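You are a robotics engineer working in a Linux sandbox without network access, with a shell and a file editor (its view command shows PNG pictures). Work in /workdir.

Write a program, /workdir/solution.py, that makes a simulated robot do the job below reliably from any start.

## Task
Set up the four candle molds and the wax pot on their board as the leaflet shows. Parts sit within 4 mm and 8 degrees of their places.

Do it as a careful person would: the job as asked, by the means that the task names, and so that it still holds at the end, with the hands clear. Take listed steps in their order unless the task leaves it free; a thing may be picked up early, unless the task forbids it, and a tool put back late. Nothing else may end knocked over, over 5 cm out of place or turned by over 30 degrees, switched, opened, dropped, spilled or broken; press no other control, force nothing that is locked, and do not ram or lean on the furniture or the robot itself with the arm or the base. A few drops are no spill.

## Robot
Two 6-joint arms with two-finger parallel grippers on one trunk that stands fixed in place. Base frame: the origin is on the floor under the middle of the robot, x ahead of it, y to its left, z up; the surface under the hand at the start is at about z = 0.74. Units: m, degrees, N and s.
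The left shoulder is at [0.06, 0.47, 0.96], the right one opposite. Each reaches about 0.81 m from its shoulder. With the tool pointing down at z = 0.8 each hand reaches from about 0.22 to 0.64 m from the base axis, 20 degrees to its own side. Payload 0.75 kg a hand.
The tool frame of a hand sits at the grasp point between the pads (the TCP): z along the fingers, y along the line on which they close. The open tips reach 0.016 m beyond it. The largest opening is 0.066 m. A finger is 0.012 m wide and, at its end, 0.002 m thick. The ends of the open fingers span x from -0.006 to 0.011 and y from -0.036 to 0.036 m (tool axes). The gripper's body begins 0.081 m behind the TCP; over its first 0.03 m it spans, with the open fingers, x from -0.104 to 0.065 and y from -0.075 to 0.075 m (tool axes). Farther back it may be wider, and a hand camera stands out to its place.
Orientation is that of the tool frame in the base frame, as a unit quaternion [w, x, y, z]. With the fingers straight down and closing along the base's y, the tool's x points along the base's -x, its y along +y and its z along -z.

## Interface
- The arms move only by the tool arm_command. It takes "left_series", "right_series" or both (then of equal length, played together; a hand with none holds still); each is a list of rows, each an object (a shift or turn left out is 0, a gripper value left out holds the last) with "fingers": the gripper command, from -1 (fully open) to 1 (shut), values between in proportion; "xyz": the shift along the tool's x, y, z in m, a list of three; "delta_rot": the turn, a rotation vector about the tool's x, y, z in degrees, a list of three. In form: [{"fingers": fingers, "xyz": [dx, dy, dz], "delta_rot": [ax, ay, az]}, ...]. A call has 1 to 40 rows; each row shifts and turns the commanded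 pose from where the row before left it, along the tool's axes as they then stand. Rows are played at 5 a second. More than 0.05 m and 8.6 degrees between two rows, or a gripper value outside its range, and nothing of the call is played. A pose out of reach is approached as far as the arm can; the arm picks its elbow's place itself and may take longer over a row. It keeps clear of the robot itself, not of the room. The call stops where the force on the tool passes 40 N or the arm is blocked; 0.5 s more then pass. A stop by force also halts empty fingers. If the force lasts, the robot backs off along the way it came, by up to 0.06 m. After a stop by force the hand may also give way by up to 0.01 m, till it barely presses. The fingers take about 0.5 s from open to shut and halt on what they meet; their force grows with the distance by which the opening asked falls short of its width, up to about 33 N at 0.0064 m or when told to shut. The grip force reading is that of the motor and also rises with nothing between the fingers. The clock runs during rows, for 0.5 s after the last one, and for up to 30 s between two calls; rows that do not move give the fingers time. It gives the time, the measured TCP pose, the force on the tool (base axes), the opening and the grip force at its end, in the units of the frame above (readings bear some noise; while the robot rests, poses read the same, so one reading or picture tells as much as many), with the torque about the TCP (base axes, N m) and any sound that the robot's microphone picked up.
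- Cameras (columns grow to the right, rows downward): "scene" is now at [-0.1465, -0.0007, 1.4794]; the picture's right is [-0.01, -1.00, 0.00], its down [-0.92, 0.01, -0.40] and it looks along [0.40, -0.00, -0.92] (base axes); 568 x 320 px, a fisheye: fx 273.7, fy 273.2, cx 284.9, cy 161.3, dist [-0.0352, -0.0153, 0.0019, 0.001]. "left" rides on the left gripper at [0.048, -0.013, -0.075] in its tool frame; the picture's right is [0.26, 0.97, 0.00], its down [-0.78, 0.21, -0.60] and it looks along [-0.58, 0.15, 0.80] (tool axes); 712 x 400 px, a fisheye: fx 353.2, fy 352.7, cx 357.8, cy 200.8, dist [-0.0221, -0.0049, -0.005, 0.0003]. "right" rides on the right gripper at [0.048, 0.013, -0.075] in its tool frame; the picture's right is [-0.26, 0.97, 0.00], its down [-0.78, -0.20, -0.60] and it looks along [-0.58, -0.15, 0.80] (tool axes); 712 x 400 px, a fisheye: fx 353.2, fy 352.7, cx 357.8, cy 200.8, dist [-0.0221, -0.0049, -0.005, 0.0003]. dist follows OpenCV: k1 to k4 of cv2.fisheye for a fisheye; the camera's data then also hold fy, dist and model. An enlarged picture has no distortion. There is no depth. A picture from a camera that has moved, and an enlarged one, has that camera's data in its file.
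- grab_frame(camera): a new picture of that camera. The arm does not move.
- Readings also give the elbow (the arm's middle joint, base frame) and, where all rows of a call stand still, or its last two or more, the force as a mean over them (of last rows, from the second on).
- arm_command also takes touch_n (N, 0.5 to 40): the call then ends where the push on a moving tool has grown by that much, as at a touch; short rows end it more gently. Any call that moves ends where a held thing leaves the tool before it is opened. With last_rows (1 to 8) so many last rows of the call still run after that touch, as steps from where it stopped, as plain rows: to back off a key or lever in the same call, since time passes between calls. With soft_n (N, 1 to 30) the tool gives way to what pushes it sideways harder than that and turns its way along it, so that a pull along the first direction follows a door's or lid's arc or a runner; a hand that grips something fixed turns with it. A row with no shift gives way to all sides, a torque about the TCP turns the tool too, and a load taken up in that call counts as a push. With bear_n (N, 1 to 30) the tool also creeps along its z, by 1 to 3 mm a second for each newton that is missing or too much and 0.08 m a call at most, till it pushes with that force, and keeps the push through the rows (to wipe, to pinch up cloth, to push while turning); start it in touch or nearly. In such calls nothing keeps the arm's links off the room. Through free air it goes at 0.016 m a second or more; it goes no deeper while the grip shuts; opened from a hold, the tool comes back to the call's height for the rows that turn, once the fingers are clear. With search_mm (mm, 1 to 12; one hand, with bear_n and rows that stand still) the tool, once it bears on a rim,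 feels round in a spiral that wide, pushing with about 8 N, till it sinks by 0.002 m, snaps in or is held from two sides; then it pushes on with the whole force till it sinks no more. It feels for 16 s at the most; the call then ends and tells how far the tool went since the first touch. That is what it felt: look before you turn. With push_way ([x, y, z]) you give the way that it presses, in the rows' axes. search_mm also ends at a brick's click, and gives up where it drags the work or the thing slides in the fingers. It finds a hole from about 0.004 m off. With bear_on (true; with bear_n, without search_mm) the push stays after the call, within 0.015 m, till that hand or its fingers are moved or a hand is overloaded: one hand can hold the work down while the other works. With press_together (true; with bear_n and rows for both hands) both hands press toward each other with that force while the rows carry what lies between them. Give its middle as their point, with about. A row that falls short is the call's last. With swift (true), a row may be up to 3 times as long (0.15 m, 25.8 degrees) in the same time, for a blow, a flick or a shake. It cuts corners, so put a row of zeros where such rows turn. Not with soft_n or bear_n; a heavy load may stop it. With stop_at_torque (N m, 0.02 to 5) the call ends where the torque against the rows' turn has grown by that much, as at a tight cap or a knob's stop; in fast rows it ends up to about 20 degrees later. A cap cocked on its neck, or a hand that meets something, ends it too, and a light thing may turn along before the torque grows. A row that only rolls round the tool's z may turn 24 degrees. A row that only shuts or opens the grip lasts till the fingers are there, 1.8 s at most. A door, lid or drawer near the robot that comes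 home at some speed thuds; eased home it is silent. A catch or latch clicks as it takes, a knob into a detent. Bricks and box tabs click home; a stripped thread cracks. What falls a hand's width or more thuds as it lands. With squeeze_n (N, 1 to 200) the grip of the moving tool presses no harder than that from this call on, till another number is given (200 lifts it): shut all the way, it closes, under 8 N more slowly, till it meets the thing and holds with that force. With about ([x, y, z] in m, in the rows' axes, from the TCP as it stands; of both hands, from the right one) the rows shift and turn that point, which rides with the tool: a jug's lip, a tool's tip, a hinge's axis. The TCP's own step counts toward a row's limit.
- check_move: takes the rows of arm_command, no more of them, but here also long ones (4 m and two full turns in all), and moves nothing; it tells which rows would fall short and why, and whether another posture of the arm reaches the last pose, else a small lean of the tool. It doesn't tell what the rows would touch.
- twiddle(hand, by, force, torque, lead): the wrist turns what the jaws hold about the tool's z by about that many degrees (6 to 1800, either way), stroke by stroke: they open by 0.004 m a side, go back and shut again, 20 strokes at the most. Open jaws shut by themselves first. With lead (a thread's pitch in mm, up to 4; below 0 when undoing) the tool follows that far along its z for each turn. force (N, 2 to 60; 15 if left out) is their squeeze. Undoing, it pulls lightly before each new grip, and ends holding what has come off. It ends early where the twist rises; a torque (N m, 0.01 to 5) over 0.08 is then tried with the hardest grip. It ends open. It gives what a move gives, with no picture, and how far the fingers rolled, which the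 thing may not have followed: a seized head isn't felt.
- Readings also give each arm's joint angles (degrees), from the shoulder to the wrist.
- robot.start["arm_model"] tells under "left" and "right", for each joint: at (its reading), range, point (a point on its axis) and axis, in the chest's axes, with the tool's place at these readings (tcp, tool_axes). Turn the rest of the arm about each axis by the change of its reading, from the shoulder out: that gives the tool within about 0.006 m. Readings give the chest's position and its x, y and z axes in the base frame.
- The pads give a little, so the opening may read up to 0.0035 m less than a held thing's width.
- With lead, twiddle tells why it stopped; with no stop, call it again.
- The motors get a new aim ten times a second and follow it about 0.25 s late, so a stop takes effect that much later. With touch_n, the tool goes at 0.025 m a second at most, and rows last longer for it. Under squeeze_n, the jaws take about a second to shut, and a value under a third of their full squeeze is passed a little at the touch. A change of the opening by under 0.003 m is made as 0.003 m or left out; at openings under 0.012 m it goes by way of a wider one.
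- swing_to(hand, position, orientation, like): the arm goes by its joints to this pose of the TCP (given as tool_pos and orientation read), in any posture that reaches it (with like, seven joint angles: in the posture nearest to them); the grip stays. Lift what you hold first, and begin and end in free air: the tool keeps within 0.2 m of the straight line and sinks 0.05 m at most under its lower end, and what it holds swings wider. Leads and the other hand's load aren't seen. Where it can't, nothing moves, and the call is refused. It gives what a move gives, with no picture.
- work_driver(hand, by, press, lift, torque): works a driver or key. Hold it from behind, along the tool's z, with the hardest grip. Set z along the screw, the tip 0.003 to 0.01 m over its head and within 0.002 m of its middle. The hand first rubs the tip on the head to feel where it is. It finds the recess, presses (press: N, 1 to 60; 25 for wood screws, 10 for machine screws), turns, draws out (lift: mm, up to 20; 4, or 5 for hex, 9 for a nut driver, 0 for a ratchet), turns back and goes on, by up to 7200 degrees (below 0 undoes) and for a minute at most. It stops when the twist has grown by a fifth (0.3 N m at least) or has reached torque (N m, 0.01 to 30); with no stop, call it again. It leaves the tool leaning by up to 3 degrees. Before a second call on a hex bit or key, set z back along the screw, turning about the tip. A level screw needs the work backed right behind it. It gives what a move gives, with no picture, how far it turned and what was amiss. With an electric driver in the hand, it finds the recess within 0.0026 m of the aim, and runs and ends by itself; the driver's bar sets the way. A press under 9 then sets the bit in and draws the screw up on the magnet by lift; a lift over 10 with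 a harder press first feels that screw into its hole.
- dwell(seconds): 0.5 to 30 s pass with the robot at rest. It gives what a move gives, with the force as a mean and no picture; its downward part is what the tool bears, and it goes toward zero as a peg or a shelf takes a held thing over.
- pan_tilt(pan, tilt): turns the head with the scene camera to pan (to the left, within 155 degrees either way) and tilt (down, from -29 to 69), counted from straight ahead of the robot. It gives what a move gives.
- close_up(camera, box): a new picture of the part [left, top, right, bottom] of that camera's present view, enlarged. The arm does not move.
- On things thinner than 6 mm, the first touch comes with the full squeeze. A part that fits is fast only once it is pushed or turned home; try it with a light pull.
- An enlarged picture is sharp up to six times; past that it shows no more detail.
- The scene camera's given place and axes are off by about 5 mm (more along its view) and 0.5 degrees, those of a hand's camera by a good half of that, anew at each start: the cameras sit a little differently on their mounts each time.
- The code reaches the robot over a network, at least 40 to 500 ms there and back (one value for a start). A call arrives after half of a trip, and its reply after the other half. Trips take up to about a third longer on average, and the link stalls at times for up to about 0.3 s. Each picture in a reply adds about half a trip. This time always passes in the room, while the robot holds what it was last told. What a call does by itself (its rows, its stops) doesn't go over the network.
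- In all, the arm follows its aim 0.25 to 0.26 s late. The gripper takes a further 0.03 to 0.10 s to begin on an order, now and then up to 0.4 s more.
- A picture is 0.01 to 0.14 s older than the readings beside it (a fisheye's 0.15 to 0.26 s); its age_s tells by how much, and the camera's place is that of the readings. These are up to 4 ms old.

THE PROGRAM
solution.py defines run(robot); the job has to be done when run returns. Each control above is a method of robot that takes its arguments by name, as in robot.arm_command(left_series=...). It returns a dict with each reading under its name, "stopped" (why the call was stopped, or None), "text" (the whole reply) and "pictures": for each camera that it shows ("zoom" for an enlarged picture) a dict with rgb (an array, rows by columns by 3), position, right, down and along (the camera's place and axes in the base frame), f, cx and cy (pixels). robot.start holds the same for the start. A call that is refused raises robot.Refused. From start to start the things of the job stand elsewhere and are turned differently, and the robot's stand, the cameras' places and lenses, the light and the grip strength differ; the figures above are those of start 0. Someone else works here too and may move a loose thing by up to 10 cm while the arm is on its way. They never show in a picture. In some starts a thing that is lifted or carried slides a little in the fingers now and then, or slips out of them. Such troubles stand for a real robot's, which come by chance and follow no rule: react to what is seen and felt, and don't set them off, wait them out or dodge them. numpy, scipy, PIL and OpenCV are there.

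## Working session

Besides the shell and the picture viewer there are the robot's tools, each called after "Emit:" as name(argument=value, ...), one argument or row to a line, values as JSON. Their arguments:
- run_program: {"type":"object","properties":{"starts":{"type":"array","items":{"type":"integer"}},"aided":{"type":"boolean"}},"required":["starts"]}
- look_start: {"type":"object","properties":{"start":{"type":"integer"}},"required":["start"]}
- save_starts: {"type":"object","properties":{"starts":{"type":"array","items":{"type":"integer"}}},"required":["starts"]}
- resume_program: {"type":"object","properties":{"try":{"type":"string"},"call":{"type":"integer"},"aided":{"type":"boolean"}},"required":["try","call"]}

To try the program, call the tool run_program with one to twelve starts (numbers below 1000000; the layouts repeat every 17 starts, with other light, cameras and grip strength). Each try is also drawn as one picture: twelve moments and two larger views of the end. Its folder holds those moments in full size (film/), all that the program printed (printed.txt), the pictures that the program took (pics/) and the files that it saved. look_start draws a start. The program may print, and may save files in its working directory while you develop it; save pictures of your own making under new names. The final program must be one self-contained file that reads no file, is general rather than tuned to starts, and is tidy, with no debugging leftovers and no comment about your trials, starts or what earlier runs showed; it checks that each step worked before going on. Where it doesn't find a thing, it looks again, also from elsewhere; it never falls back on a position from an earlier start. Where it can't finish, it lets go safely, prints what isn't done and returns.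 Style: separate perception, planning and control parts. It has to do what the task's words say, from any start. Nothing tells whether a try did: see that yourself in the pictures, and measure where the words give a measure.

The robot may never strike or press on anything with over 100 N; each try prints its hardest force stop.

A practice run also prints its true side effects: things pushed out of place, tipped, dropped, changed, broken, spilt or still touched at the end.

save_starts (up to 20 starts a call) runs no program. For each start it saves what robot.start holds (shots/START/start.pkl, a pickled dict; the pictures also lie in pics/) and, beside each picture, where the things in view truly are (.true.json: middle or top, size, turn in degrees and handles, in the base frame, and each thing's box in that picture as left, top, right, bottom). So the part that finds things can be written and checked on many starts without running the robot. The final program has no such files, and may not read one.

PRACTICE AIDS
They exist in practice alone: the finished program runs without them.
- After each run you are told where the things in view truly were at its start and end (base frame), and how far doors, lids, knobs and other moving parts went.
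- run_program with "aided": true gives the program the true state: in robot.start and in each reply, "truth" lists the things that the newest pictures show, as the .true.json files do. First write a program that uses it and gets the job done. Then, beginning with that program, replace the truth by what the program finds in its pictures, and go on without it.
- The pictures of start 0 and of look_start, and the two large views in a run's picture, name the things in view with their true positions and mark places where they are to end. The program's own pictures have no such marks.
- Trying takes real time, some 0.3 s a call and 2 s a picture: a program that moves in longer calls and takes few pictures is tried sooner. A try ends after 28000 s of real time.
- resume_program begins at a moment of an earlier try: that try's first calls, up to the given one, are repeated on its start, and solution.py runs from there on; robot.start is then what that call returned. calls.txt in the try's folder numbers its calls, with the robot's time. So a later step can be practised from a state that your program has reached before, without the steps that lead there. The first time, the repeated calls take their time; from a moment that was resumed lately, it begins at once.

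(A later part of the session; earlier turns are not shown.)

```bash
cd /workdir; ls; ls src tools runs; wc -l src/*; cat src/00_head.py src/10_geometry.py src/20_shape.py
```

```text
pics
runs
shots
solution.py
src
start0
tools
view
runs:
002_start1
003_start1
004_start1
005_start1
006_start1
007_start1
008_start10
008_start13
009_start1
010_start1
011_start1
011_start18
011_start35
011_start52
011_start69
011_start86
012_start1
013_start17
013_start19
013_start20
013_start21
013_start22
013_start23
013_start24
013_start25
013_start26
013_start28
013_start29
013_start32

src:
00_head.py
10_geometry.py
20_shape.py
21_models.py
30_view.py
40_kin.py

tools:
S.py
ba.py
build.py
cal_008_start10.pkl
cal_008_start13.pkl
cams006.pkl
cams006b.pkl
exp2.py
exp3.py
exp4.py
exp5.py
exp6.py
exp7.py
exp_head.py
lg.py
mont.py
t1.py
t10.py
t11.py
t12.py
t13.py
t14.py
t15.py
t2.py
t3.py
t4.py
t5.py
t6.py
t7.py
t8.py
t9.py
   18 src/00_head.py
   98 src/10_geometry.py
   83 src/20_shape.py
   43 src/21_models.py
  240 src/30_view.py
   65 src/40_kin.py
  547 total
"""Sets up the candle mold set on its board, step by step as its leaflet shows.

Perception fits edge models of the parts to enlarged camera pictures and learns how far the arms' readings are off.
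Planning picks a hand and a grasp that reach and clear both ends of each move, with a hand-over where one arm can't.
Control steers the soft arms by their joint readings and sets the parts down under the eye of the cameras.
Lengths are in metres; a pose is a 4 x 4 matrix; a part's own frame has its origin in the middle of its foot.
"""
import itertools
from dataclasses import dataclass, field

import cv2
import numpy as np
from scipy.spatial import ConvexHull
from scipy.spatial.transform import Rotation

MM = 0.001
DEG = np.pi / 180
TABLE_Z = 0.74
# ======================================================================================================================
# Geometry
# ======================================================================================================================


def rotation(vector):
    return cv2.Rodrigues(np.array(vector, float))[0]


def pose(xyz=(0, 0, 0), turn=(0, 0, 0)):
    """The pose at xyz, turned by a rotation vector or matrix."""
    result = np.eye(4)
    result[:3, :3] = turn if np.ndim(turn) == 2 else rotation(turn)
    result[:3, 3] = xyz
    return result


def upright(x, y, z, yaw=0.0):
    return pose((x, y, z), (0, 0, yaw))


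def inverse(frame):
    return pose(-frame[:3, :3].T @ frame[:3, 3], frame[:3, :3].T)


def carry(frame, points):
    return np.asarray(points) @ frame[:3, :3].T + frame[:3, 3]


def shifted(frame, xyz):
    """The pose moved along the base's axes."""
    return pose(xyz) @ frame


def raised(frame, height):
    return shifted(frame, (0, 0, height))


def nudged(frame, step):
    """The pose moved by a shift and a rotation vector in its own axes."""
    return frame @ pose(step[:3], step[3:])


def step_between(start, end):
    """The step that nudges start into end."""
    change = inverse(start) @ end
    return np.concatenate([change[:3, 3], Rotation.from_matrix(change[:3, :3]).as_rotvec()])


def apart(first, second):
    """Distance and angle between two poses."""
    step = step_between(first, second)
    return np.linalg.norm(step[:3]), np.linalg.norm(step[3:])


def yaw_of(frame):
    return np.arctan2(frame[1, 0], frame[0, 0])


def lean_of(frame):
    return np.arccos(np.clip(frame[2, 2], -1, 1))


def wrapped(angle, period=2 * np.pi):
    return (angle + period / 2) % period - period / 2


def unit(vectors):
    return vectors / (np.linalg.norm(vectors, axis=-1, keepdims=True) + 1e-12)


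def spread(shift, turn):
    """Standard deviations of a pose, from millimetres and degrees (one value or three of each)."""
    return np.concatenate([np.ones(3) * shift * MM, np.ones(3) * turn * DEG])


class Convex:
    """A convex solid, kept as its bounding planes."""

    def __init__(self, corners):
        hull = ConvexHull(corners)
        planes = hull.equations[np.unique(hull.equations.round(6), axis=0, return_index=True)[1]]
        self.normals, self.offsets = planes[:, :3], planes[:, 3]
        self.corners = np.asarray(corners, float)[hull.vertices]
        self.faces = np.asarray(corners, float)[hull.simplices]

    def distance(self, points):
        """How far the points lie outside; near corners this is less than the true distance."""
        return (points @ self.normals.T + self.offsets).max(axis=-1)

    def hides(self, eye, points, margin):
        """Which lines of sight from the eye to the points enter the solid, grown by the margin."""
        at_eye = self.normals @ eye + self.offsets - margin
        rate = (points - eye) @ self.normals.T
        crossing = -at_eye / np.where(np.abs(rate) < 1e-12, 1e-12, rate)
        enters = np.where(rate < 0, crossing, 0).max(axis=1)
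        leaves = np.where(rate >= 0, crossing, 1).min(axis=1)
        return (enters > 0) & (enters < np.minimum(leaves, 1))
# ======================================================================================================================
# Models of the things (their measures are in millimetres)
# ======================================================================================================================


class Shape:
    """The edges that a camera can see on a thing, and the solids that make it up."""

    def __init__(self, colour=None, spacing=1.5):
        self.colour, self.spacing = colour, spacing
        self.points, self.tangents = np.zeros((0, 3)), np.zeros((0, 3))
        self.barrels, self.solids = [], []

    def samples(self, points, tangents):
        self.points = np.vstack([self.points, points * MM])
        self.tangents = np.vstack([self.tangents, unit(np.broadcast_to(tangents, points.shape))])
        return self

    def line(self, start, end):
        start, end = np.array(start, float), np.array(end, float)
        length = np.linalg.norm(end - start)
        inset = min(0.25, 1.2 / length)
        fractions = np.linspace(inset, 1 - inset, max(3, round(length / self.spacing)))
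        return self.samples(start + fractions[:, None] * (end - start), end - start)

    def loop(self, corners):
        for start, end in zip(corners, np.roll(corners, -1, axis=0)):
            self.line(start, end)
        return self

    def rectangle(self, half_x, half_y, z, x=0.0, y=0.0):
        return self.loop([(x + i * half_x, y + j * half_y, z) for i, j in QUADRANTS])

    def circle(self, radius, z, x=0.0):
        angles = np.linspace(0, 2 * np.pi, max(16, round(2 * np.pi * radius / self.spacing)), endpoint=False)
        cos, sin, zero = np.cos(angles), np.sin(angles), 0 * angles
        return self.samples(np.c_[x + radius * cos, radius * sin, zero + z], np.c_[-sin, cos, zero])

    def solid(self, corners):
        self.solids.append(Convex(np.array(corners, float) * MM))
        return self

    def block(self, half_x, half_y, low, high, x=0.0, y=0.0):
        return self.solid([(x + i * half_x, y + j * half_y, z) for i, j in QUADRANTS for z in (low, high)])

    def uprights(self, half_x, half_y, low, high, x=0.0, y=0.0):
        for i, j in QUADRANTS:
            self.line((x + i * half_x, y + j * half_y, low), (x + i * half_x, y + j * half_y, high))
        return self

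    def box(self, half_x, half_y, low, high, x=0.0, y=0.0):
        self.rectangle(half_x, half_y, low, x, y).rectangle(half_x, half_y, high, x, y)
        return self.uprights(half_x, half_y, low, high, x, y).block(half_x, half_y, low, high, x, y)

    def cylinder(self, radius, low, high):
        """A round solid about the z axis, whose two outline edges depend on where it is seen from."""
        self.barrels.append((radius * MM, np.arange(low + 1.5, high - 1.4, self.spacing) * MM))
        angles = np.arange(24) * np.pi / 12
        return self.solid([(radius * np.cos(a), radius * np.sin(a), z) for a in angles for z in (low, high)])

    def edges(self, eye):
        """Points and tangents of the edges that the thing doesn't hide itself from an eye in its frame."""
        points, tangents = [self.points], [self.tangents]
        for radius, heights in self.barrels:
            aside = np.arccos(min(1.0, radius / (np.hypot(eye[0], eye[1]) + 1e-9)))
            for angle in np.arctan2(eye[1], eye[0]) + np.array([aside, -aside]) if aside > 0.3 else ():
                points.append(np.outer(heights, (0, 0, 1)) + (radius * np.cos(angle), radius * np.sin(angle), 0))
                tangents.append(np.tile((0.0, 0.0, 1.0), (len(heights), 1)))
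        points, tangents = np.vstack(points), np.vstack(tangents)
        seen = ~self.hides(eye, points, -0.15 * MM)
        return points[seen], tangents[seen]

    def hides(self, eye, points, margin):
        hidden = np.zeros(len(points), bool)
        for solid in self.solids:
            hidden |= solid.hides(eye, points, margin)
        return hidden

    def distance(self, points):
        return np.min([solid.distance(points) for solid in self.solids], axis=0)


QUADRANTS = ((1, 1), (-1, 1), (-1, -1), (1, -1))
```

```bash
cd /workdir; cat src/21_models.py src/30_view.py src/40_kin.py
```

```text
# Hue range in degrees and saturation range, after white balance on the table.
COLOURS = {"wood": ((15, 48), (0.25, 1)), "green": ((80, 160), (0.2, 1)), "red": ((-15, 18), (0.45, 1)),
           "blue": ((190, 235), (0.3, 1)), "brass": ((32, 58), (0.4, 1)), "brown": ((5, 38), (0.2, 1))}

BOARD_TOP, BOARD_FLOOR = 28, 8
PILLAR_X, POCKET_XS, POT_X = -150, (-62, 6, 74), 152
FINGER_TIP = np.array([2.5, 0, 16]) * MM


def board_shape():
    shape = Shape("wood", 2.5).rectangle(200, 50, BOARD_TOP).rectangle(200, 50, 2).block(200, 50, 0, BOARD_TOP - 1.2)
    shape.spacing = 1.8
    shape.rectangle(30.6, 30.6, BOARD_TOP, PILLAR_X).rectangle(29.6, 29.6, BOARD_TOP - 1, PILLAR_X)
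    shape.rectangle(24.95, 24.95, BOARD_TOP - 0.3, PILLAR_X)
    for side in (-1, 1):
        shape.rectangle(5.55, 20, BOARD_TOP + 0.15, PILLAR_X + side * 38.5)
    for x in POCKET_XS:
        shape.circle(22.1, BOARD_TOP, x)
    return shape.circle(28.4, BOARD_TOP, POT_X)


def finger_edges(width):
    """The outline of both fingers as the hand's own camera sees them when they are wide open."""
    shape = Shape(None, 1.0)
    for side in (-1, 1):
        gap, mirror = np.array([0, width / MM / 2, 0]), np.array([1, side, 1])
        for start, end in (((7.4, 0, 16), (-2.4, 0, 16)), ((-2.4, 0, 16), (-18.1, 4.35, -28)),
                           ((7.4, 2.28, 16), (14.8, 17.7, -20))):
            shape.line((gap + start) * mirror, (gap + end) * mirror)
    return shape


def hand_shape(width, camera_y):
    """The fingers at an opening, the rail, the camera, its bracket and the wrist, in the tool's frame."""
    blade = [(x, y, 16) for x in (-2.4, 7.4) for y in (0, 2.3)] + [(x, y, -41) for x in (-23, 19.5) for y in (5.3, 26.5)]
    root = [(x, y, z) for x, z in ((-23, -41), (20, -40), (28, -46), (28, -56), (21, -76), (-28, -76), (-28, -56))
            for y in (5, 27)]
    shape = Shape()
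    for side in (-1, 1):
        for piece in (blade, root):
            shape.solid((np.array(piece) + (0, width / MM / 2, 0)) * (1, side, 1))
    shape.block(31, 77, -112, -76).block(17, 18, -100, -67, 50, camera_y / MM)
    return shape.block(43, 28, -150, -92, -63).block(36, 36, -235, -112)
# ======================================================================================================================
# Perception: pictures, and fitting models to them
# ======================================================================================================================


class View:
    """An enlarged picture, which has no distortion."""

    def __init__(self, picture, white=None):
        self.rgb = cv2.GaussianBlur(picture["rgb"].astype(np.float32), (0, 0), 0.9)
        self.size = np.array(self.rgb.shape[1::-1])
        self.focal, self.centre = picture["f"], np.array([picture["cx"], picture["cy"]])
        self.read_pose = camera_pose(picture)
        self.white = np.ones(3, np.float32) if white is None else white
        self.masks, self.fields = {}, {}

    def project(self, points):
        return points[..., :2] / np.maximum(points[..., 2:], 1e-4) * self.focal + self.centre

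    def rays(self, pixels):
        flat = (np.asarray(pixels, float) - self.centre) / self.focal
        return np.concatenate([flat, np.ones(flat.shape[:-1] + (1,))], axis=-1)

    def normals(self, points, tangents):
        """Unit normals in the picture of edges that are given in the camera's frame."""
        along = tangents[..., :2] * points[..., 2:] - points[..., :2] * tangents[..., 2:]
        return unit(along[..., ::-1] * (1, -1))

    def contains(self, points, border=4):
        pixels = self.project(points)
        return (points[..., 2] > 0.01) & ((pixels > border) & (pixels < self.size - 1 - border)).all(axis=-1)

    def mask(self, colour):
        """Which pixels have one of the COLOURS."""
        if colour not in self.masks:
            if "hsv" not in self.masks:
                self.masks["hsv"] = cv2.split(cv2.cvtColor(self.rgb / self.white / 255, cv2.COLOR_RGB2HSV))
            hue, saturation, value = self.masks["hsv"]
            hues, saturations = COLOURS[colour]
            self.masks[colour] = (((hue - hues[0]) % 360 <= hues[1] - hues[0]) & (value > 0.06)
                                  & (saturation >= saturations[0]) & (saturation <= saturations[1])).astype(np.uint8)
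        return self.masks[colour]

    def near(self, colour):
        """1 on and just beside pixels of the colour, else 0."""
        if colour is None:
            return np.ones(self.rgb.shape[:2], np.float32)
        return cv2.dilate(self.mask(colour), np.ones((7, 7), np.uint8)).astype(np.float32)

    def edge_field(self, colour, blur):
        """Edge directions as doubled angles, weighted by contrast and blurred; at half the picture's size."""
        if colour not in self.fields:
            small = cv2.resize(self.rgb, None, fx=0.5, fy=0.5, interpolation=cv2.INTER_AREA)
            dx, dy = (cv2.Sobel(small, cv2.CV_32F, *order) / 8 for order in ((1, 0), (0, 1)))
            xx, yy, xy = (dx * dx).sum(axis=2), (dy * dy).sum(axis=2), (dx * dy).sum(axis=2)
            weight = self.near(colour)[::2, ::2] / (xx + yy + 8.0 ** 2)
            self.fields[colour] = np.dstack([(xx - yy) * weight, 2 * xy * weight])
        return cv2.GaussianBlur(self.fields[colour], (0, 0), max(0.6, blur / 2)) * max(1.0, blur / 2)

    def edges_across(self, pixels, normals, reach, colour):
        """Offsets and weights of the strongest edges on lines of the given reach through the pixels."""
        offsets = np.arange(-reach - 2, reach + 3)
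        lines = pixels[:, None] + offsets[None, :, None] * normals[:, None]
        sideways = (normals[:, ::-1] * (1, -1))[:, None]
        profile = np.mean([sample(self.rgb, lines + k * sideways) for k in (-2.5, 0, 2.5)], axis=0)
        slope = np.linalg.norm(profile[:, 2:] - profile[:, :-2], axis=2) / 2
        before, here, after = slope[:, :-2], slope[:, 1:-1], slope[:, 2:]
        strength = np.where((here > before) & (here >= after) & (here > 1.3), here, 0)
        strength = strength * sample(self.near(colour), lines[:, 2:-2])
        exact = offsets[2:-2] + np.clip(0.5 * (before - after) / np.minimum(before - 2 * here + after, -1e-6), -1, 1)
        best = np.argsort(-strength, axis=1)[:, :5]
        strength = np.take_along_axis(strength, best, axis=1)
        return np.take_along_axis(exact, best, axis=1), strength / (strength + 4.0)


def camera_pose(picture):
    axes = Rotation.from_matrix(np.column_stack([picture["right"], picture["down"], picture["along"]]))
    return pose(picture["position"], axes.as_matrix())


def sample(image, pixels):
    pixels = pixels.astype(np.float32)
    return cv2.remap(image, pixels[..., 0], pixels[..., 1], cv2.INTER_LINEAR, borderMode=cv2.BORDER_REPLICATE)


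@dataclass(eq=False)
class Body:
    """A camera or a thing, with what is known of its pose.

    The spread holds the standard deviations of the pose along and about the body's own axes; a body with none is
    fixed. With an anchor, it is the pose relative to that other body that is known so well.
    """
    pose: np.ndarray
    shape: Shape = None
    spread: np.ndarray = None
    anchor: "Body" = None


class Sighting:
    """The edges of one thing in one picture."""

    def __init__(self, view, camera, thing, blockers=()):
        self.view, self.camera, self.thing, self.blockers = view, camera, thing, blockers
        self.pick_edges()

    def relative(self):
        return inverse(self.camera.pose) @ self.thing.pose

    def pick_edges(self, most=420):
        """Takes the model's edge points that should be visible from where the camera is thought to be."""
        relative = self.relative()
        points, tangents = self.thing.shape.edges(inverse(relative)[:3, 3])
        seen = carry(relative, points)
        end_on = np.abs((unit(seen) * (tangents @ relative[:3, :3].T)).sum(axis=1)) > 0.995
        keep = np.flatnonzero(self.view.contains(seen) & ~end_on)
        for other in self.blockers:
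            if other is not self.thing and len(keep):
                into_other = inverse(other.pose)
                there = carry(into_other @ self.thing.pose, points[keep])
                keep = keep[~other.shape.hides(carry(into_other, self.camera.pose[:3, 3]), there, 0.6 * MM)]
        keep = keep[::len(keep) // most + 1]
        self.points, self.tangents = points[keep], tangents[keep]

    def scale(self):
        """Pixels to the metre at the thing."""
        return self.view.focal / np.median(carry(self.relative(), self.points)[:, 2])

    def score(self, relatives, blur):
        """How well the picture's edges agree with each of many poses of the thing in the camera's frame."""
        every = len(self.points) // 140 + 1
        edge_field = self.view.edge_field(self.thing.shape.colour, blur)
        scores = []
        for chunk in np.array_split(relatives, len(relatives) // 2000 + 1):
            axes = chunk[:, :3, :3].transpose(0, 2, 1)
            points = self.points[::every] @ axes + chunk[:, None, :3, 3]
            normals = self.view.normals(points, self.tangents[::every] @ axes)
            found = sample(edge_field, (self.view.project(points) - 0.5) / 2)
            x, y = normals[..., 0], normals[..., 1]
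            agreement = found[..., 0] * (x * x - y * y) + found[..., 1] * 2 * x * y
            scores.append((agreement * self.view.contains(points)).mean(axis=1))
        return np.concatenate(scores)

    def measure(self, reach):
        """Looks for edges within reach (in pixels) of where the model's edges fall."""
        relative = self.relative()
        seen = carry(relative, self.points)
        self.pixels = self.view.project(seen)
        self.normals = self.view.normals(seen, self.tangents @ relative[:3, :3].T)
        self.offsets, self.weights = self.view.edges_across(self.pixels, self.normals, reach, self.thing.shape.colour)

    def misfit(self, tolerance):
        """For each model point the way to its likeliest edge, in pixels, and how far that match is trusted."""
        moved = ((self.view.project(carry(self.relative(), self.points)) - self.pixels) * self.normals).sum(axis=1)
        gaps = self.offsets - moved[:, None]
        trust = self.weights / (1 + (gaps / tolerance) ** 2) ** 2
        best = trust.argmax(axis=1)[:, None]
        return np.take_along_axis(gaps, best, axis=1)[:, 0], np.take_along_axis(trust, best, axis=1)[:, 0]

    def slopes(self):
        """How the edges move, in pixels, with a step of the camera and with a step of the thing."""
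        relative = self.relative()
        seen = carry(relative, self.points)
        pull = np.c_[self.normals, -(self.normals * seen[:, :2]).sum(axis=1) / seen[:, 2]] * self.view.focal
        pull /= seen[:, 2:]
        local = pull @ relative[:3, :3]
        return -np.c_[pull, np.cross(seen, pull)], np.c_[local, np.cross(self.points, local)]

    def support(self):
        """The share of the model's visible edge points that lie on an edge of the picture."""
        self.pick_edges()
        if len(self.points) < 12:
            return 0.0
        self.measure(4)
        limit = max(1.2, 0.3 * MM * self.scale())
        return float(((np.abs(self.offsets) < limit) & (self.weights > 0)).any(axis=1).mean())


def fit(sightings, reaches=(1.5 * MM, 0.7 * MM, 0.4 * MM), expected=None):
    """Moves the free bodies so that their edges meet those in the pictures; gives each one's remaining spread.

    expected holds the poses that the spreads refer to, where these differ from the bodies' present poses.
    """
    bodies = list(dict.fromkeys(body for sighting in sightings for body in (sighting.camera, sighting.thing)))
    free = [body for body in bodies if body.spread is not None]
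    place = {body: slice(6 * i, 6 * i + 6) for i, body in enumerate(free)}
    expected = {body: (expected or {}).get(body, anchored(body)) for body in free}
    known = np.diag(np.concatenate([body.spread ** -2.0 for body in free]))
    for reach in reaches:
        for sighting in sightings:
            sighting.pick_edges()
        usable = [sighting for sighting in sightings if len(sighting.points) >= 6]
        pixels = {sighting: max(1.5, reach * sighting.scale()) for sighting in usable}
        for sighting in usable:
            sighting.measure(int(1.5 * pixels[sighting]) + 2)
        for tightness in (1.0, 0.8, 0.65, 0.5):
            rows, gaps = [], []
            for body in free:
                row = np.zeros((6, 6 * len(free)))
                row[:, place[body]] = np.eye(6)
                if body.anchor in place:
                    row[:, place[body.anchor]] = -step_transfer(anchored(body))
                rows.append(row / body.spread[:, None])
                gaps.append(step_between(anchored(body), expected[body]) / body.spread)
            for sighting in usable:
                gap, trust = sighting.misfit(max(1.0, tightness * pixels[sighting]))
                weight = np.sqrt(trust) / max(1.5, 0.4 * MM * sighting.scale())
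                row = np.zeros((len(gap), 6 * len(free)))
                for body, slope in zip((sighting.camera, sighting.thing), sighting.slopes()):
                    if body in place:
                        row[:, place[body]] = slope
                rows.append(row * weight[:, None])
                gaps.append(gap * weight)
            rows = np.vstack(rows)
            known = rows.T @ rows
            step = np.linalg.solve(known, rows.T @ np.concatenate(gaps))
            for body in free:
                body.pose = nudged(body.pose, step[place[body]])
    deviations = np.sqrt(np.diag(np.linalg.inv(known)))
    return {body: deviations[place[body]] for body in free}


def anchored(body):
    return body.pose if body.anchor is None else inverse(body.anchor.pose) @ body.pose


def step_transfer(relative):
    """Turns a small step of a frame into the step of another frame that rides on it at the relative pose."""
    back = relative[:3, :3].T
    lever = np.cross(relative[:3, 3], np.eye(3))
    return np.block([[back, back @ lever], [np.zeros((3, 3)), back]])


def grid_of_steps(ranges, strides):
    """Poses for all steps (x, y, z and turns about them) on a grid within the ranges."""
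    axes = [np.arange(-(count := int(r / s + 0.5)), count + 1) * s for r, s in zip(ranges, strides)]
    steps = np.stack(np.meshgrid(*axes, indexing="ij"), axis=-1).reshape(-1, 6)
    poses = np.tile(np.eye(4), (len(steps), 1, 1))
    poses[:, :3, :3] = Rotation.from_rotvec(steps[:, 3:]).as_matrix()
    poses[:, :3, 3] = steps[:, :3]
    return poses
# ======================================================================================================================
# Kinematics
# ======================================================================================================================


def tool_pose(reply, side):
    w, x, y, z = reply[side + "_orientation"]
    return pose(reply[side + "_tool_pos"], Rotation.from_quat([x, y, z, w]).as_matrix())


class Chain:
    """The joints of one arm. Angles are in radians and leave out the joint that is locked."""

    def __init__(self, start, side):
        model = start["arm_model"][side]
        chest = pose(start["chest position"], np.array(start["chest axes"]).T)
        self.moving = [i for i, (low, high) in enumerate(model["range"]) if high > low]
        self.rest = np.array(model["at"])[self.moving] * DEG
        self.low, self.high = np.array(model["range"])[self.moving].T * DEG
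        self.points = carry(chest, np.array(model["point"])[self.moving])
        self.axes = unit(np.array(model["axis"])[self.moving] @ chest[:3, :3].T)
        self.tool = chest @ pose(model["tcp"], Rotation.from_matrix(np.array(model["tool_axes"]).T).as_matrix())
        self.measure_links()

    def links(self, angles):
        """The tool's pose, and the joints' points and axes, at these angles."""
        frame, points, axes = np.eye(4), np.empty((6, 3)), np.empty((6, 3))
        for i, (point, axis, change) in enumerate(zip(self.points, self.axes, angles - self.rest)):
            points[i], axes[i] = frame[:3, :3] @ point + frame[:3, 3], frame[:3, :3] @ axis
            turn = rotation(axis * change)
            frame = frame @ pose(point - turn @ point, turn)
        return frame @ self.tool, points, axes

    def forward(self, angles):
        return self.links(angles)[0]

    def jacobian(self, angles):
        """The tool's pose, and how it shifts and turns in the base's axes with each joint."""
        tool, points, axes = self.links(angles)
        return tool, np.hstack([np.cross(axes, tool[:3, 3] - points), axes]).T

    def measure_links(self):
        """Finds the measures that the closed-form inverse needs, from the posture with a level forearm."""
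        tool, points, axes = self.links(np.array([0, 0, 90, 0, 90, 0]) * DEG)
        self.shoulder, self.upper_arm = points[1], (points[2] - points[1])[[0, 2]]
        self.forearm, self.hand = np.linalg.norm(points[4] - points[2]), np.linalg.norm(tool[:3, 3] - points[4])
        self.signs = np.sign(axes[np.arange(6), [2, 1, 1, 0, 1, 2]]) * (1, 1, 1, 1, 1, -1)

    def solve(self, tools):
        """Joint angles, with the elbow up and the wrist bent down, for one or many poses; NaN if out of reach."""
        wrist = tools[..., :3, 3] - self.hand * tools[..., :3, 2] - self.shoulder
        out, up = np.hypot(wrist[..., 0], wrist[..., 1]), wrist[..., 2]
        span, upper = np.hypot(out, up), np.linalg.norm(self.upper_arm)
        opening = (upper ** 2 + span ** 2 - self.forearm ** 2) / (2 * upper * span)
        rise = np.arctan2(up, out) + np.arccos(np.where(np.abs(opening) < 1, opening, np.nan))
        pan = np.arctan2(wrist[..., 1], wrist[..., 0])
        lift = np.arctan2(self.upper_arm[1], self.upper_arm[0]) - rise
        pitch = np.arctan2(upper * np.sin(rise) - up, out - upper * np.cos(rise))
        along = np.stack([np.cos(pan) * np.cos(pitch), np.sin(pan) * np.cos(pitch), -np.sin(pitch)], axis=-1)
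        side = np.stack([-np.sin(pan), np.cos(pan), 0 * pan], axis=-1)
        seen = np.stack([along, side, np.cross(along, side)], axis=-2) @ tools[..., :3, :3]
        roll = np.arctan2(seen[..., 1, 2], -seen[..., 2, 2])
        bend = np.arccos(np.clip(seen[..., 0, 2], -1, 1))
        spin = np.arctan2(seen[..., 0, 1], -seen[..., 0, 0])
        return np.stack([pan, lift, pitch - lift + np.pi / 2, roll, bend, spin], axis=-1) * self.signs
```

```bash
cd /workdir/tools; cat build.py lg.py exp_head.py; cat t4.py | head -120
```

```text
import glob,sys
def build(out,extra=()):
    parts=[open(f).read().strip('\n') for f in sorted(glob.glob('/workdir/src/[0-9]*.py'))+list(extra)]
    open(out,'w').write('\n\n\n'.join(parts)+'\n')
if __name__=='__main__':
    build('/workdir/tools/S.py')
    if len(sys.argv)>1: build('/workdir/solution.py',[] if sys.argv[1]=='final' else sys.argv[1:])
import pickle,cv2,numpy as np
def load(d):
    L=pickle.load(open(d+'/log.pkl','rb'))
    for l in L['log']:
        l['pic']['rgb']=cv2.imdecode(l['pic']['png'],1)[:,:,::-1].copy()
    return L
def sheet(ims,out,cols=2,w=None,labels=None):
    if w: ims=[cv2.resize(i,(w,int(i.shape[0]*w/i.shape[1])),interpolation=cv2.INTER_AREA if w<i.shape[1] else cv2.INTER_CUBIC) for i in ims]
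    H=max(i.shape[0] for i in ims);W=max(i.shape[1] for i in ims)
    m=np.zeros((H*((len(ims)+cols-1)//cols),W*cols,3),np.uint8)
    for k,i in enumerate(ims):
        i=np.ascontiguousarray(i).copy()
        if labels: cv2.putText(i,str(labels[k]),(3,14),0,0.5,(255,255,0),1)
        m[(k//cols)*H:(k//cols)*H+i.shape[0],(k%cols)*W:(k%cols)*W+i.shape[1]]=i
    cv2.imwrite(out,m[:,:,::-1])
def show(L,idx,out,cols=2,w=None,gamma=1):
    sheet([(255*(L['log'][i]['pic']['rgb']/255.)**gamma).astype(np.uint8) for i in idx],out,cols,w,[f"{i} {L['log'][i]['tag']}" for i in idx])
import numpy as np, pickle, cv2, os
from scipy.spatial.transform import Rotation as Rot
np.set_printoptions(precision=4,suppress=True,linewidth=200)
def q2R(q): return Rot.from_quat([q[1],q[2],q[3],q[0]]).as_matrix()
R0=np.array([[-1,0,0],[0,1,0],[0,0,-1.]])
def Rz(a): return Rot.from_euler('z',a,degrees=True).as_matrix()
def Ry(a): return Rot.from_euler('y',a,degrees=True).as_matrix()
def Rx(a): return Rot.from_euler('x',a,degrees=True).as_matrix()
def rows(p0,Ra,p1,Rb,step=0.04,ang=8):
    rv=Rot.from_matrix(Ra.T@Rb).as_rotvec()
    n=int(max(1,np.ceil(np.linalg.norm(p1-p0)/step),np.ceil(np.degrees(np.linalg.norm(rv))/ang)))
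    out=[];R=Ra
    for i in range(n):
        out.append({"xyz":[float(v) for v in R.T@(p1-p0)/n],"delta_rot":[float(v) for v in np.degrees(rv)/n]})
        R=R@Rot.from_rotvec(rv/n).as_matrix()
    return out
class X:
    def __init__(s,robot):
        s.robot=robot; s.r=robot.start; s.log=[]
        s.start={k:v for k,v in robot.start.items()}
    def pose(s,h): return np.array(s.r[h+'_tool_pos']),q2R(s.r[h+'_orientation'])
    def go(s,h,p,R,quiet=False,**kw):
        p0,Ra=s.pose(h)
        s.r=s.robot.arm_command(**{h+'_series':rows(p0,Ra,np.array(p,float),R)},**kw)
        p1,R1=s.pose(h)
        if not quiet: print(h,np.array(p),(p1-p)*1000,np.degrees(Rot.from_matrix(R1@R.T).as_rotvec()).round(2),s.r['stopped'],s.r[h+'_wrist_force'])
    def cmd(s,h,rows_,**kw):
        s.r=s.robot.arm_command(**{h+'_series':rows_},**kw); return s.r
    def shot(s,cam,box=None,tag=''):
        r=s.robot.grab_frame(camera=cam) if box is None else s.robot.close_up(camera=cam,box=[int(b) for b in box])
        p=dict(r['pictures'][cam if box is None else 'zoom'])
        p['png']=cv2.imencode('.png',p.pop('rgb')[:,:,::-1])[1]
        s.log.append(dict(cam=cam,box=box,tag=tag,pic=p,r={k:v for k,v in s.r.items() if k!='pictures'},text=r['text'],keys=list(r.keys())))
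    def save(s): pickle.dump(dict(start=s.start,log=s.log),open('log.pkl','wb'))
CAMP={'left':np.array([0.048,-0.013,-0.075]),'right':np.array([0.048,0.013,-0.075])}
CAMR={'left':np.array([[0.26,0.97,0],[-0.78,0.21,-0.6],[-0.58,0.15,0.8]]).T,'right':np.array([[-0.26,0.97,0],[-0.78,-0.2,-0.6],[-0.58,-0.15,0.8]]).T}
def look(x,h,T,dist,yaw=0,tilt=0,half=(200,90),tag='',up=14,safe=0.95):
    R=Rz(yaw)@Ry(-tilt)@R0
    d=R@CAMR[h]@np.array([0,-np.sin(np.radians(up)),np.cos(np.radians(up))])
    p=np.array(T)-d*dist-R@CAMP[h]
    p0,Ra=x.pose(h)
    if np.linalg.norm((p-p0)[:2])>0.09 and min(p[2],p0[2])<safe:
        x.go(h,[p0[0],p0[1],max(safe,p0[2])],Ra,quiet=True); x.go(h,[p[0],p[1],max(safe,p[2])],R,quiet=True)
    x.go(h,p,R)
    x.cmd(h,[{}])
    v=200-353*np.radians(up)
    for hf in half:
        t=max(0,v-hf)
        x.shot(h,[357-hf,t,357+hf,t+2*hf],tag=tag)
from ba import *
import time,pickle,sys
L=load('../runs/006_start1')
def seal(p):
    s=Shape('red',1.2);h=p['h'];c=p['c']
    s.rectangle(h,h,0).rectangle(h,h,16-p['cz']).uprights(h,h,0,16-c).rectangle(h-c,h-c,16).block(h,h,0,16-p['cz'])
    s.rectangle(p['f'],p['f'],16).rectangle(p['o'],p['o'],16-p['fz'])
    return s
def collar(p):
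    s=Shape('green',1.2);h=p['h'];i=p['i'];H=p['H']
    s.rectangle(h,h,0).rectangle(h,h,H).uprights(h,h,0,H).rectangle(i,i,H)
    for g in (-1,1):
        s.block(h,(h-i)/2,0,H,0,g*(h+i)/2).block((h-i)/2,h,0,H,g*(h+i)/2,0)
        for k in (-1,1):
            s.rectangle(p['ll'],p['lw'],p['T'],g*p['lx'],k*p['ly']).uprights(p['ll'],p['lw'],H,p['T'],g*p['lx'],k*p['ly']).block(p['ll'],p['lw'],H,p['T'],g*p['lx'],k*p['ly'])
            s.rectangle(p['lw'],p['ll'],p['T'],k*p['ly'],g*p['lx']).uprights(p['lw'],p['ll'],H,p['T'],k*p['ly'],g*p['lx']).block(p['lw'],p['ll'],H,p['T'],k*p['ly'],g*p['lx'])
    return s
def beam(col):
  def f(p):
    s=Shape(col,1.2);l=p['l'];w=p['w'];u=p['u'];i=p['i']
    s.rectangle(l,w,18).uprights(l,w,0,18).block(l,w,u,18).rectangle(p['f'],p['f'],18).rectangle(p['o'],p['o'],18-p['fz'])
    for g in (-1,1):
        s.line((-i,g*w,u),(i,g*w,u)).rectangle((l-i)/2,w,0,g*(l+i)/2).block((l-i)/2,w,0,u+1,g*(l+i)/2)
        for k in(-1,1): s.line((g*i,k*w,0),(g*i,k*w,u))
    return s
  return f
def pin(p):
    s=Shape('brass',1.2)
    return s.circle(p['R'],p['t']).circle(p['R'],0).cylinder(p['R'],0,p['t']).cylinder(p['r'],p['t'],80-p['c']).circle(p['r'],80-p['c'])
def mold(p):
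    s=Shape(None,1.5)
    s.circle(p['R'],50).circle(p['i'],50).circle(p['b'],p['bz'])
    s.barrels.append((p['b']*MM,np.arange(3,5)*MM));a=np.arange(24)*np.pi/12
    s.solid([(r*np.cos(t),r*np.sin(t),z) for t in a for r,z in((p['b'],0),(p['R'],50))])
    return s
def pot(p):
    s=Shape('blue',1.5)
    s.circle(p['R'],p['H']).circle(p['i'],p['H']).circle(p['R'],p['bz']).cylinder(p['R'],0,p['H'])
    return s
def longpin(p):
    s=Shape(None,1.2)
    s.cylinder(p['r'],p['low'],p['k']).cylinder(p['R'],p['k'],115-p['c']).circle(p['R'],115-p['c']).circle(p['R']-p['c'],115).circle(p['R'],p['k'])
    return s
J=dict(seal=(seal,dict(h=24.5,c=1,cz=1,f=5,o=2.5,fz=2.5),[18,19],(0.393,-0.047,-55),'c cz f o fz h'),
 collar=(collar,dict(h=34.5,i=23.5,H=16,T=23.6,ll=5,lw=2,lx=29.3,ly=10.5),[15,16,17],(0.354,0.15,56),'i H T ll lw lx ly'),
 bridge=(beam('green'),dict(l=40,w=8,u=6,i=35,f=5,o=2.5,fz=2.5),[25,26,20,21],(0.604,0.271,-76),'w u i f o fz'),
 bar=(beam('brown'),dict(l=29,w=8,u=6,i=24,f=5,o=2.5,fz=2.5),[34,35,36],(0.349,-0.451,83),'w u i f o fz'),
 pin=(pin,dict(R=17,t=2,r=2,c=1.5),[32,33],(0.405,-0.131,0),'t r c'),
 mold=(mold,dict(R=23,i=20,b=21.5,bz=0.5),[38],(0.488,-0.562,0),'i b'),
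 pot=(pot,dict(R=27,i=24,H=70,bz=0.5),[39,40,41],(0.385,-0.355,0),'R i H'),
 longpin=(longpin,dict(R=7,r=2,c=1.5,k=99,low=25),[23,24],(0.349,0.328,0),'r c k'))
cams=pickle.load(open('cams006b.pkl','rb'))
corr={h:np.mean([step_between(View(L['log'][i]['pic']).read_pose,raised(c,0.002)) for i,c in cams.items() if L['log'][i]['cam']==h],0) for h in('left','right')}
ims=[]
for n in sys.argv[1:]:
    b,par,idx,(x,y,a),free=J[n]
    th=Body(upright(x,y,0.744 if n=='longpin' else 0.74,a*DEG),b(par));items=[]
    for i in idx:
        v=View(L['log'][i]['pic']);cam=Body(nudged(v.read_pose,corr[L['log'][i]['cam']]),spread=spread(5,1.0));s=Sighting(v,cam,th)
        for rng,st,bl in ((spread((24,24,8),(0,0,4)),spread((2,2,4),2),2),(spread((2,2,4),(0,0,2)),spread((.7,.7,2),1),0.8)):
            G=grid_of_steps(rng,st);C=cam.pose@G
            cam.pose=C[s.score(np.linalg.inv(C)@th.pose,bl*MM*s.scale()).argmax()];s.pick_edges()
        fit([s]);items.append(s)
    print(n);bundle(b,par,free.split(),items,reaches=(3,2,2,1.2,0.8,0.5,0.3,0.3) if n in('pot','collar','longpin') else (1.2,0.8,0.5,0.3,0.3))
    print([round(s.support(),2) for s in items])
    for s in items[-2:] if n!='bridge' else items[1:2]:
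        im=draw(s.view,[s]);lo=np.maximum(s.pixels.min(0)-20,0).astype(int);w=int((s.pixels.max(0)+20-lo).max())
        c=np.zeros((w,w,3),np.uint8);t=im[lo[1]:lo[1]+w,lo[0]:lo[0]+w];c[:t.shape[0],:t.shape[1]]=t;ims.append(c)
sheet(ims,'../view/a.png',4,390)
```

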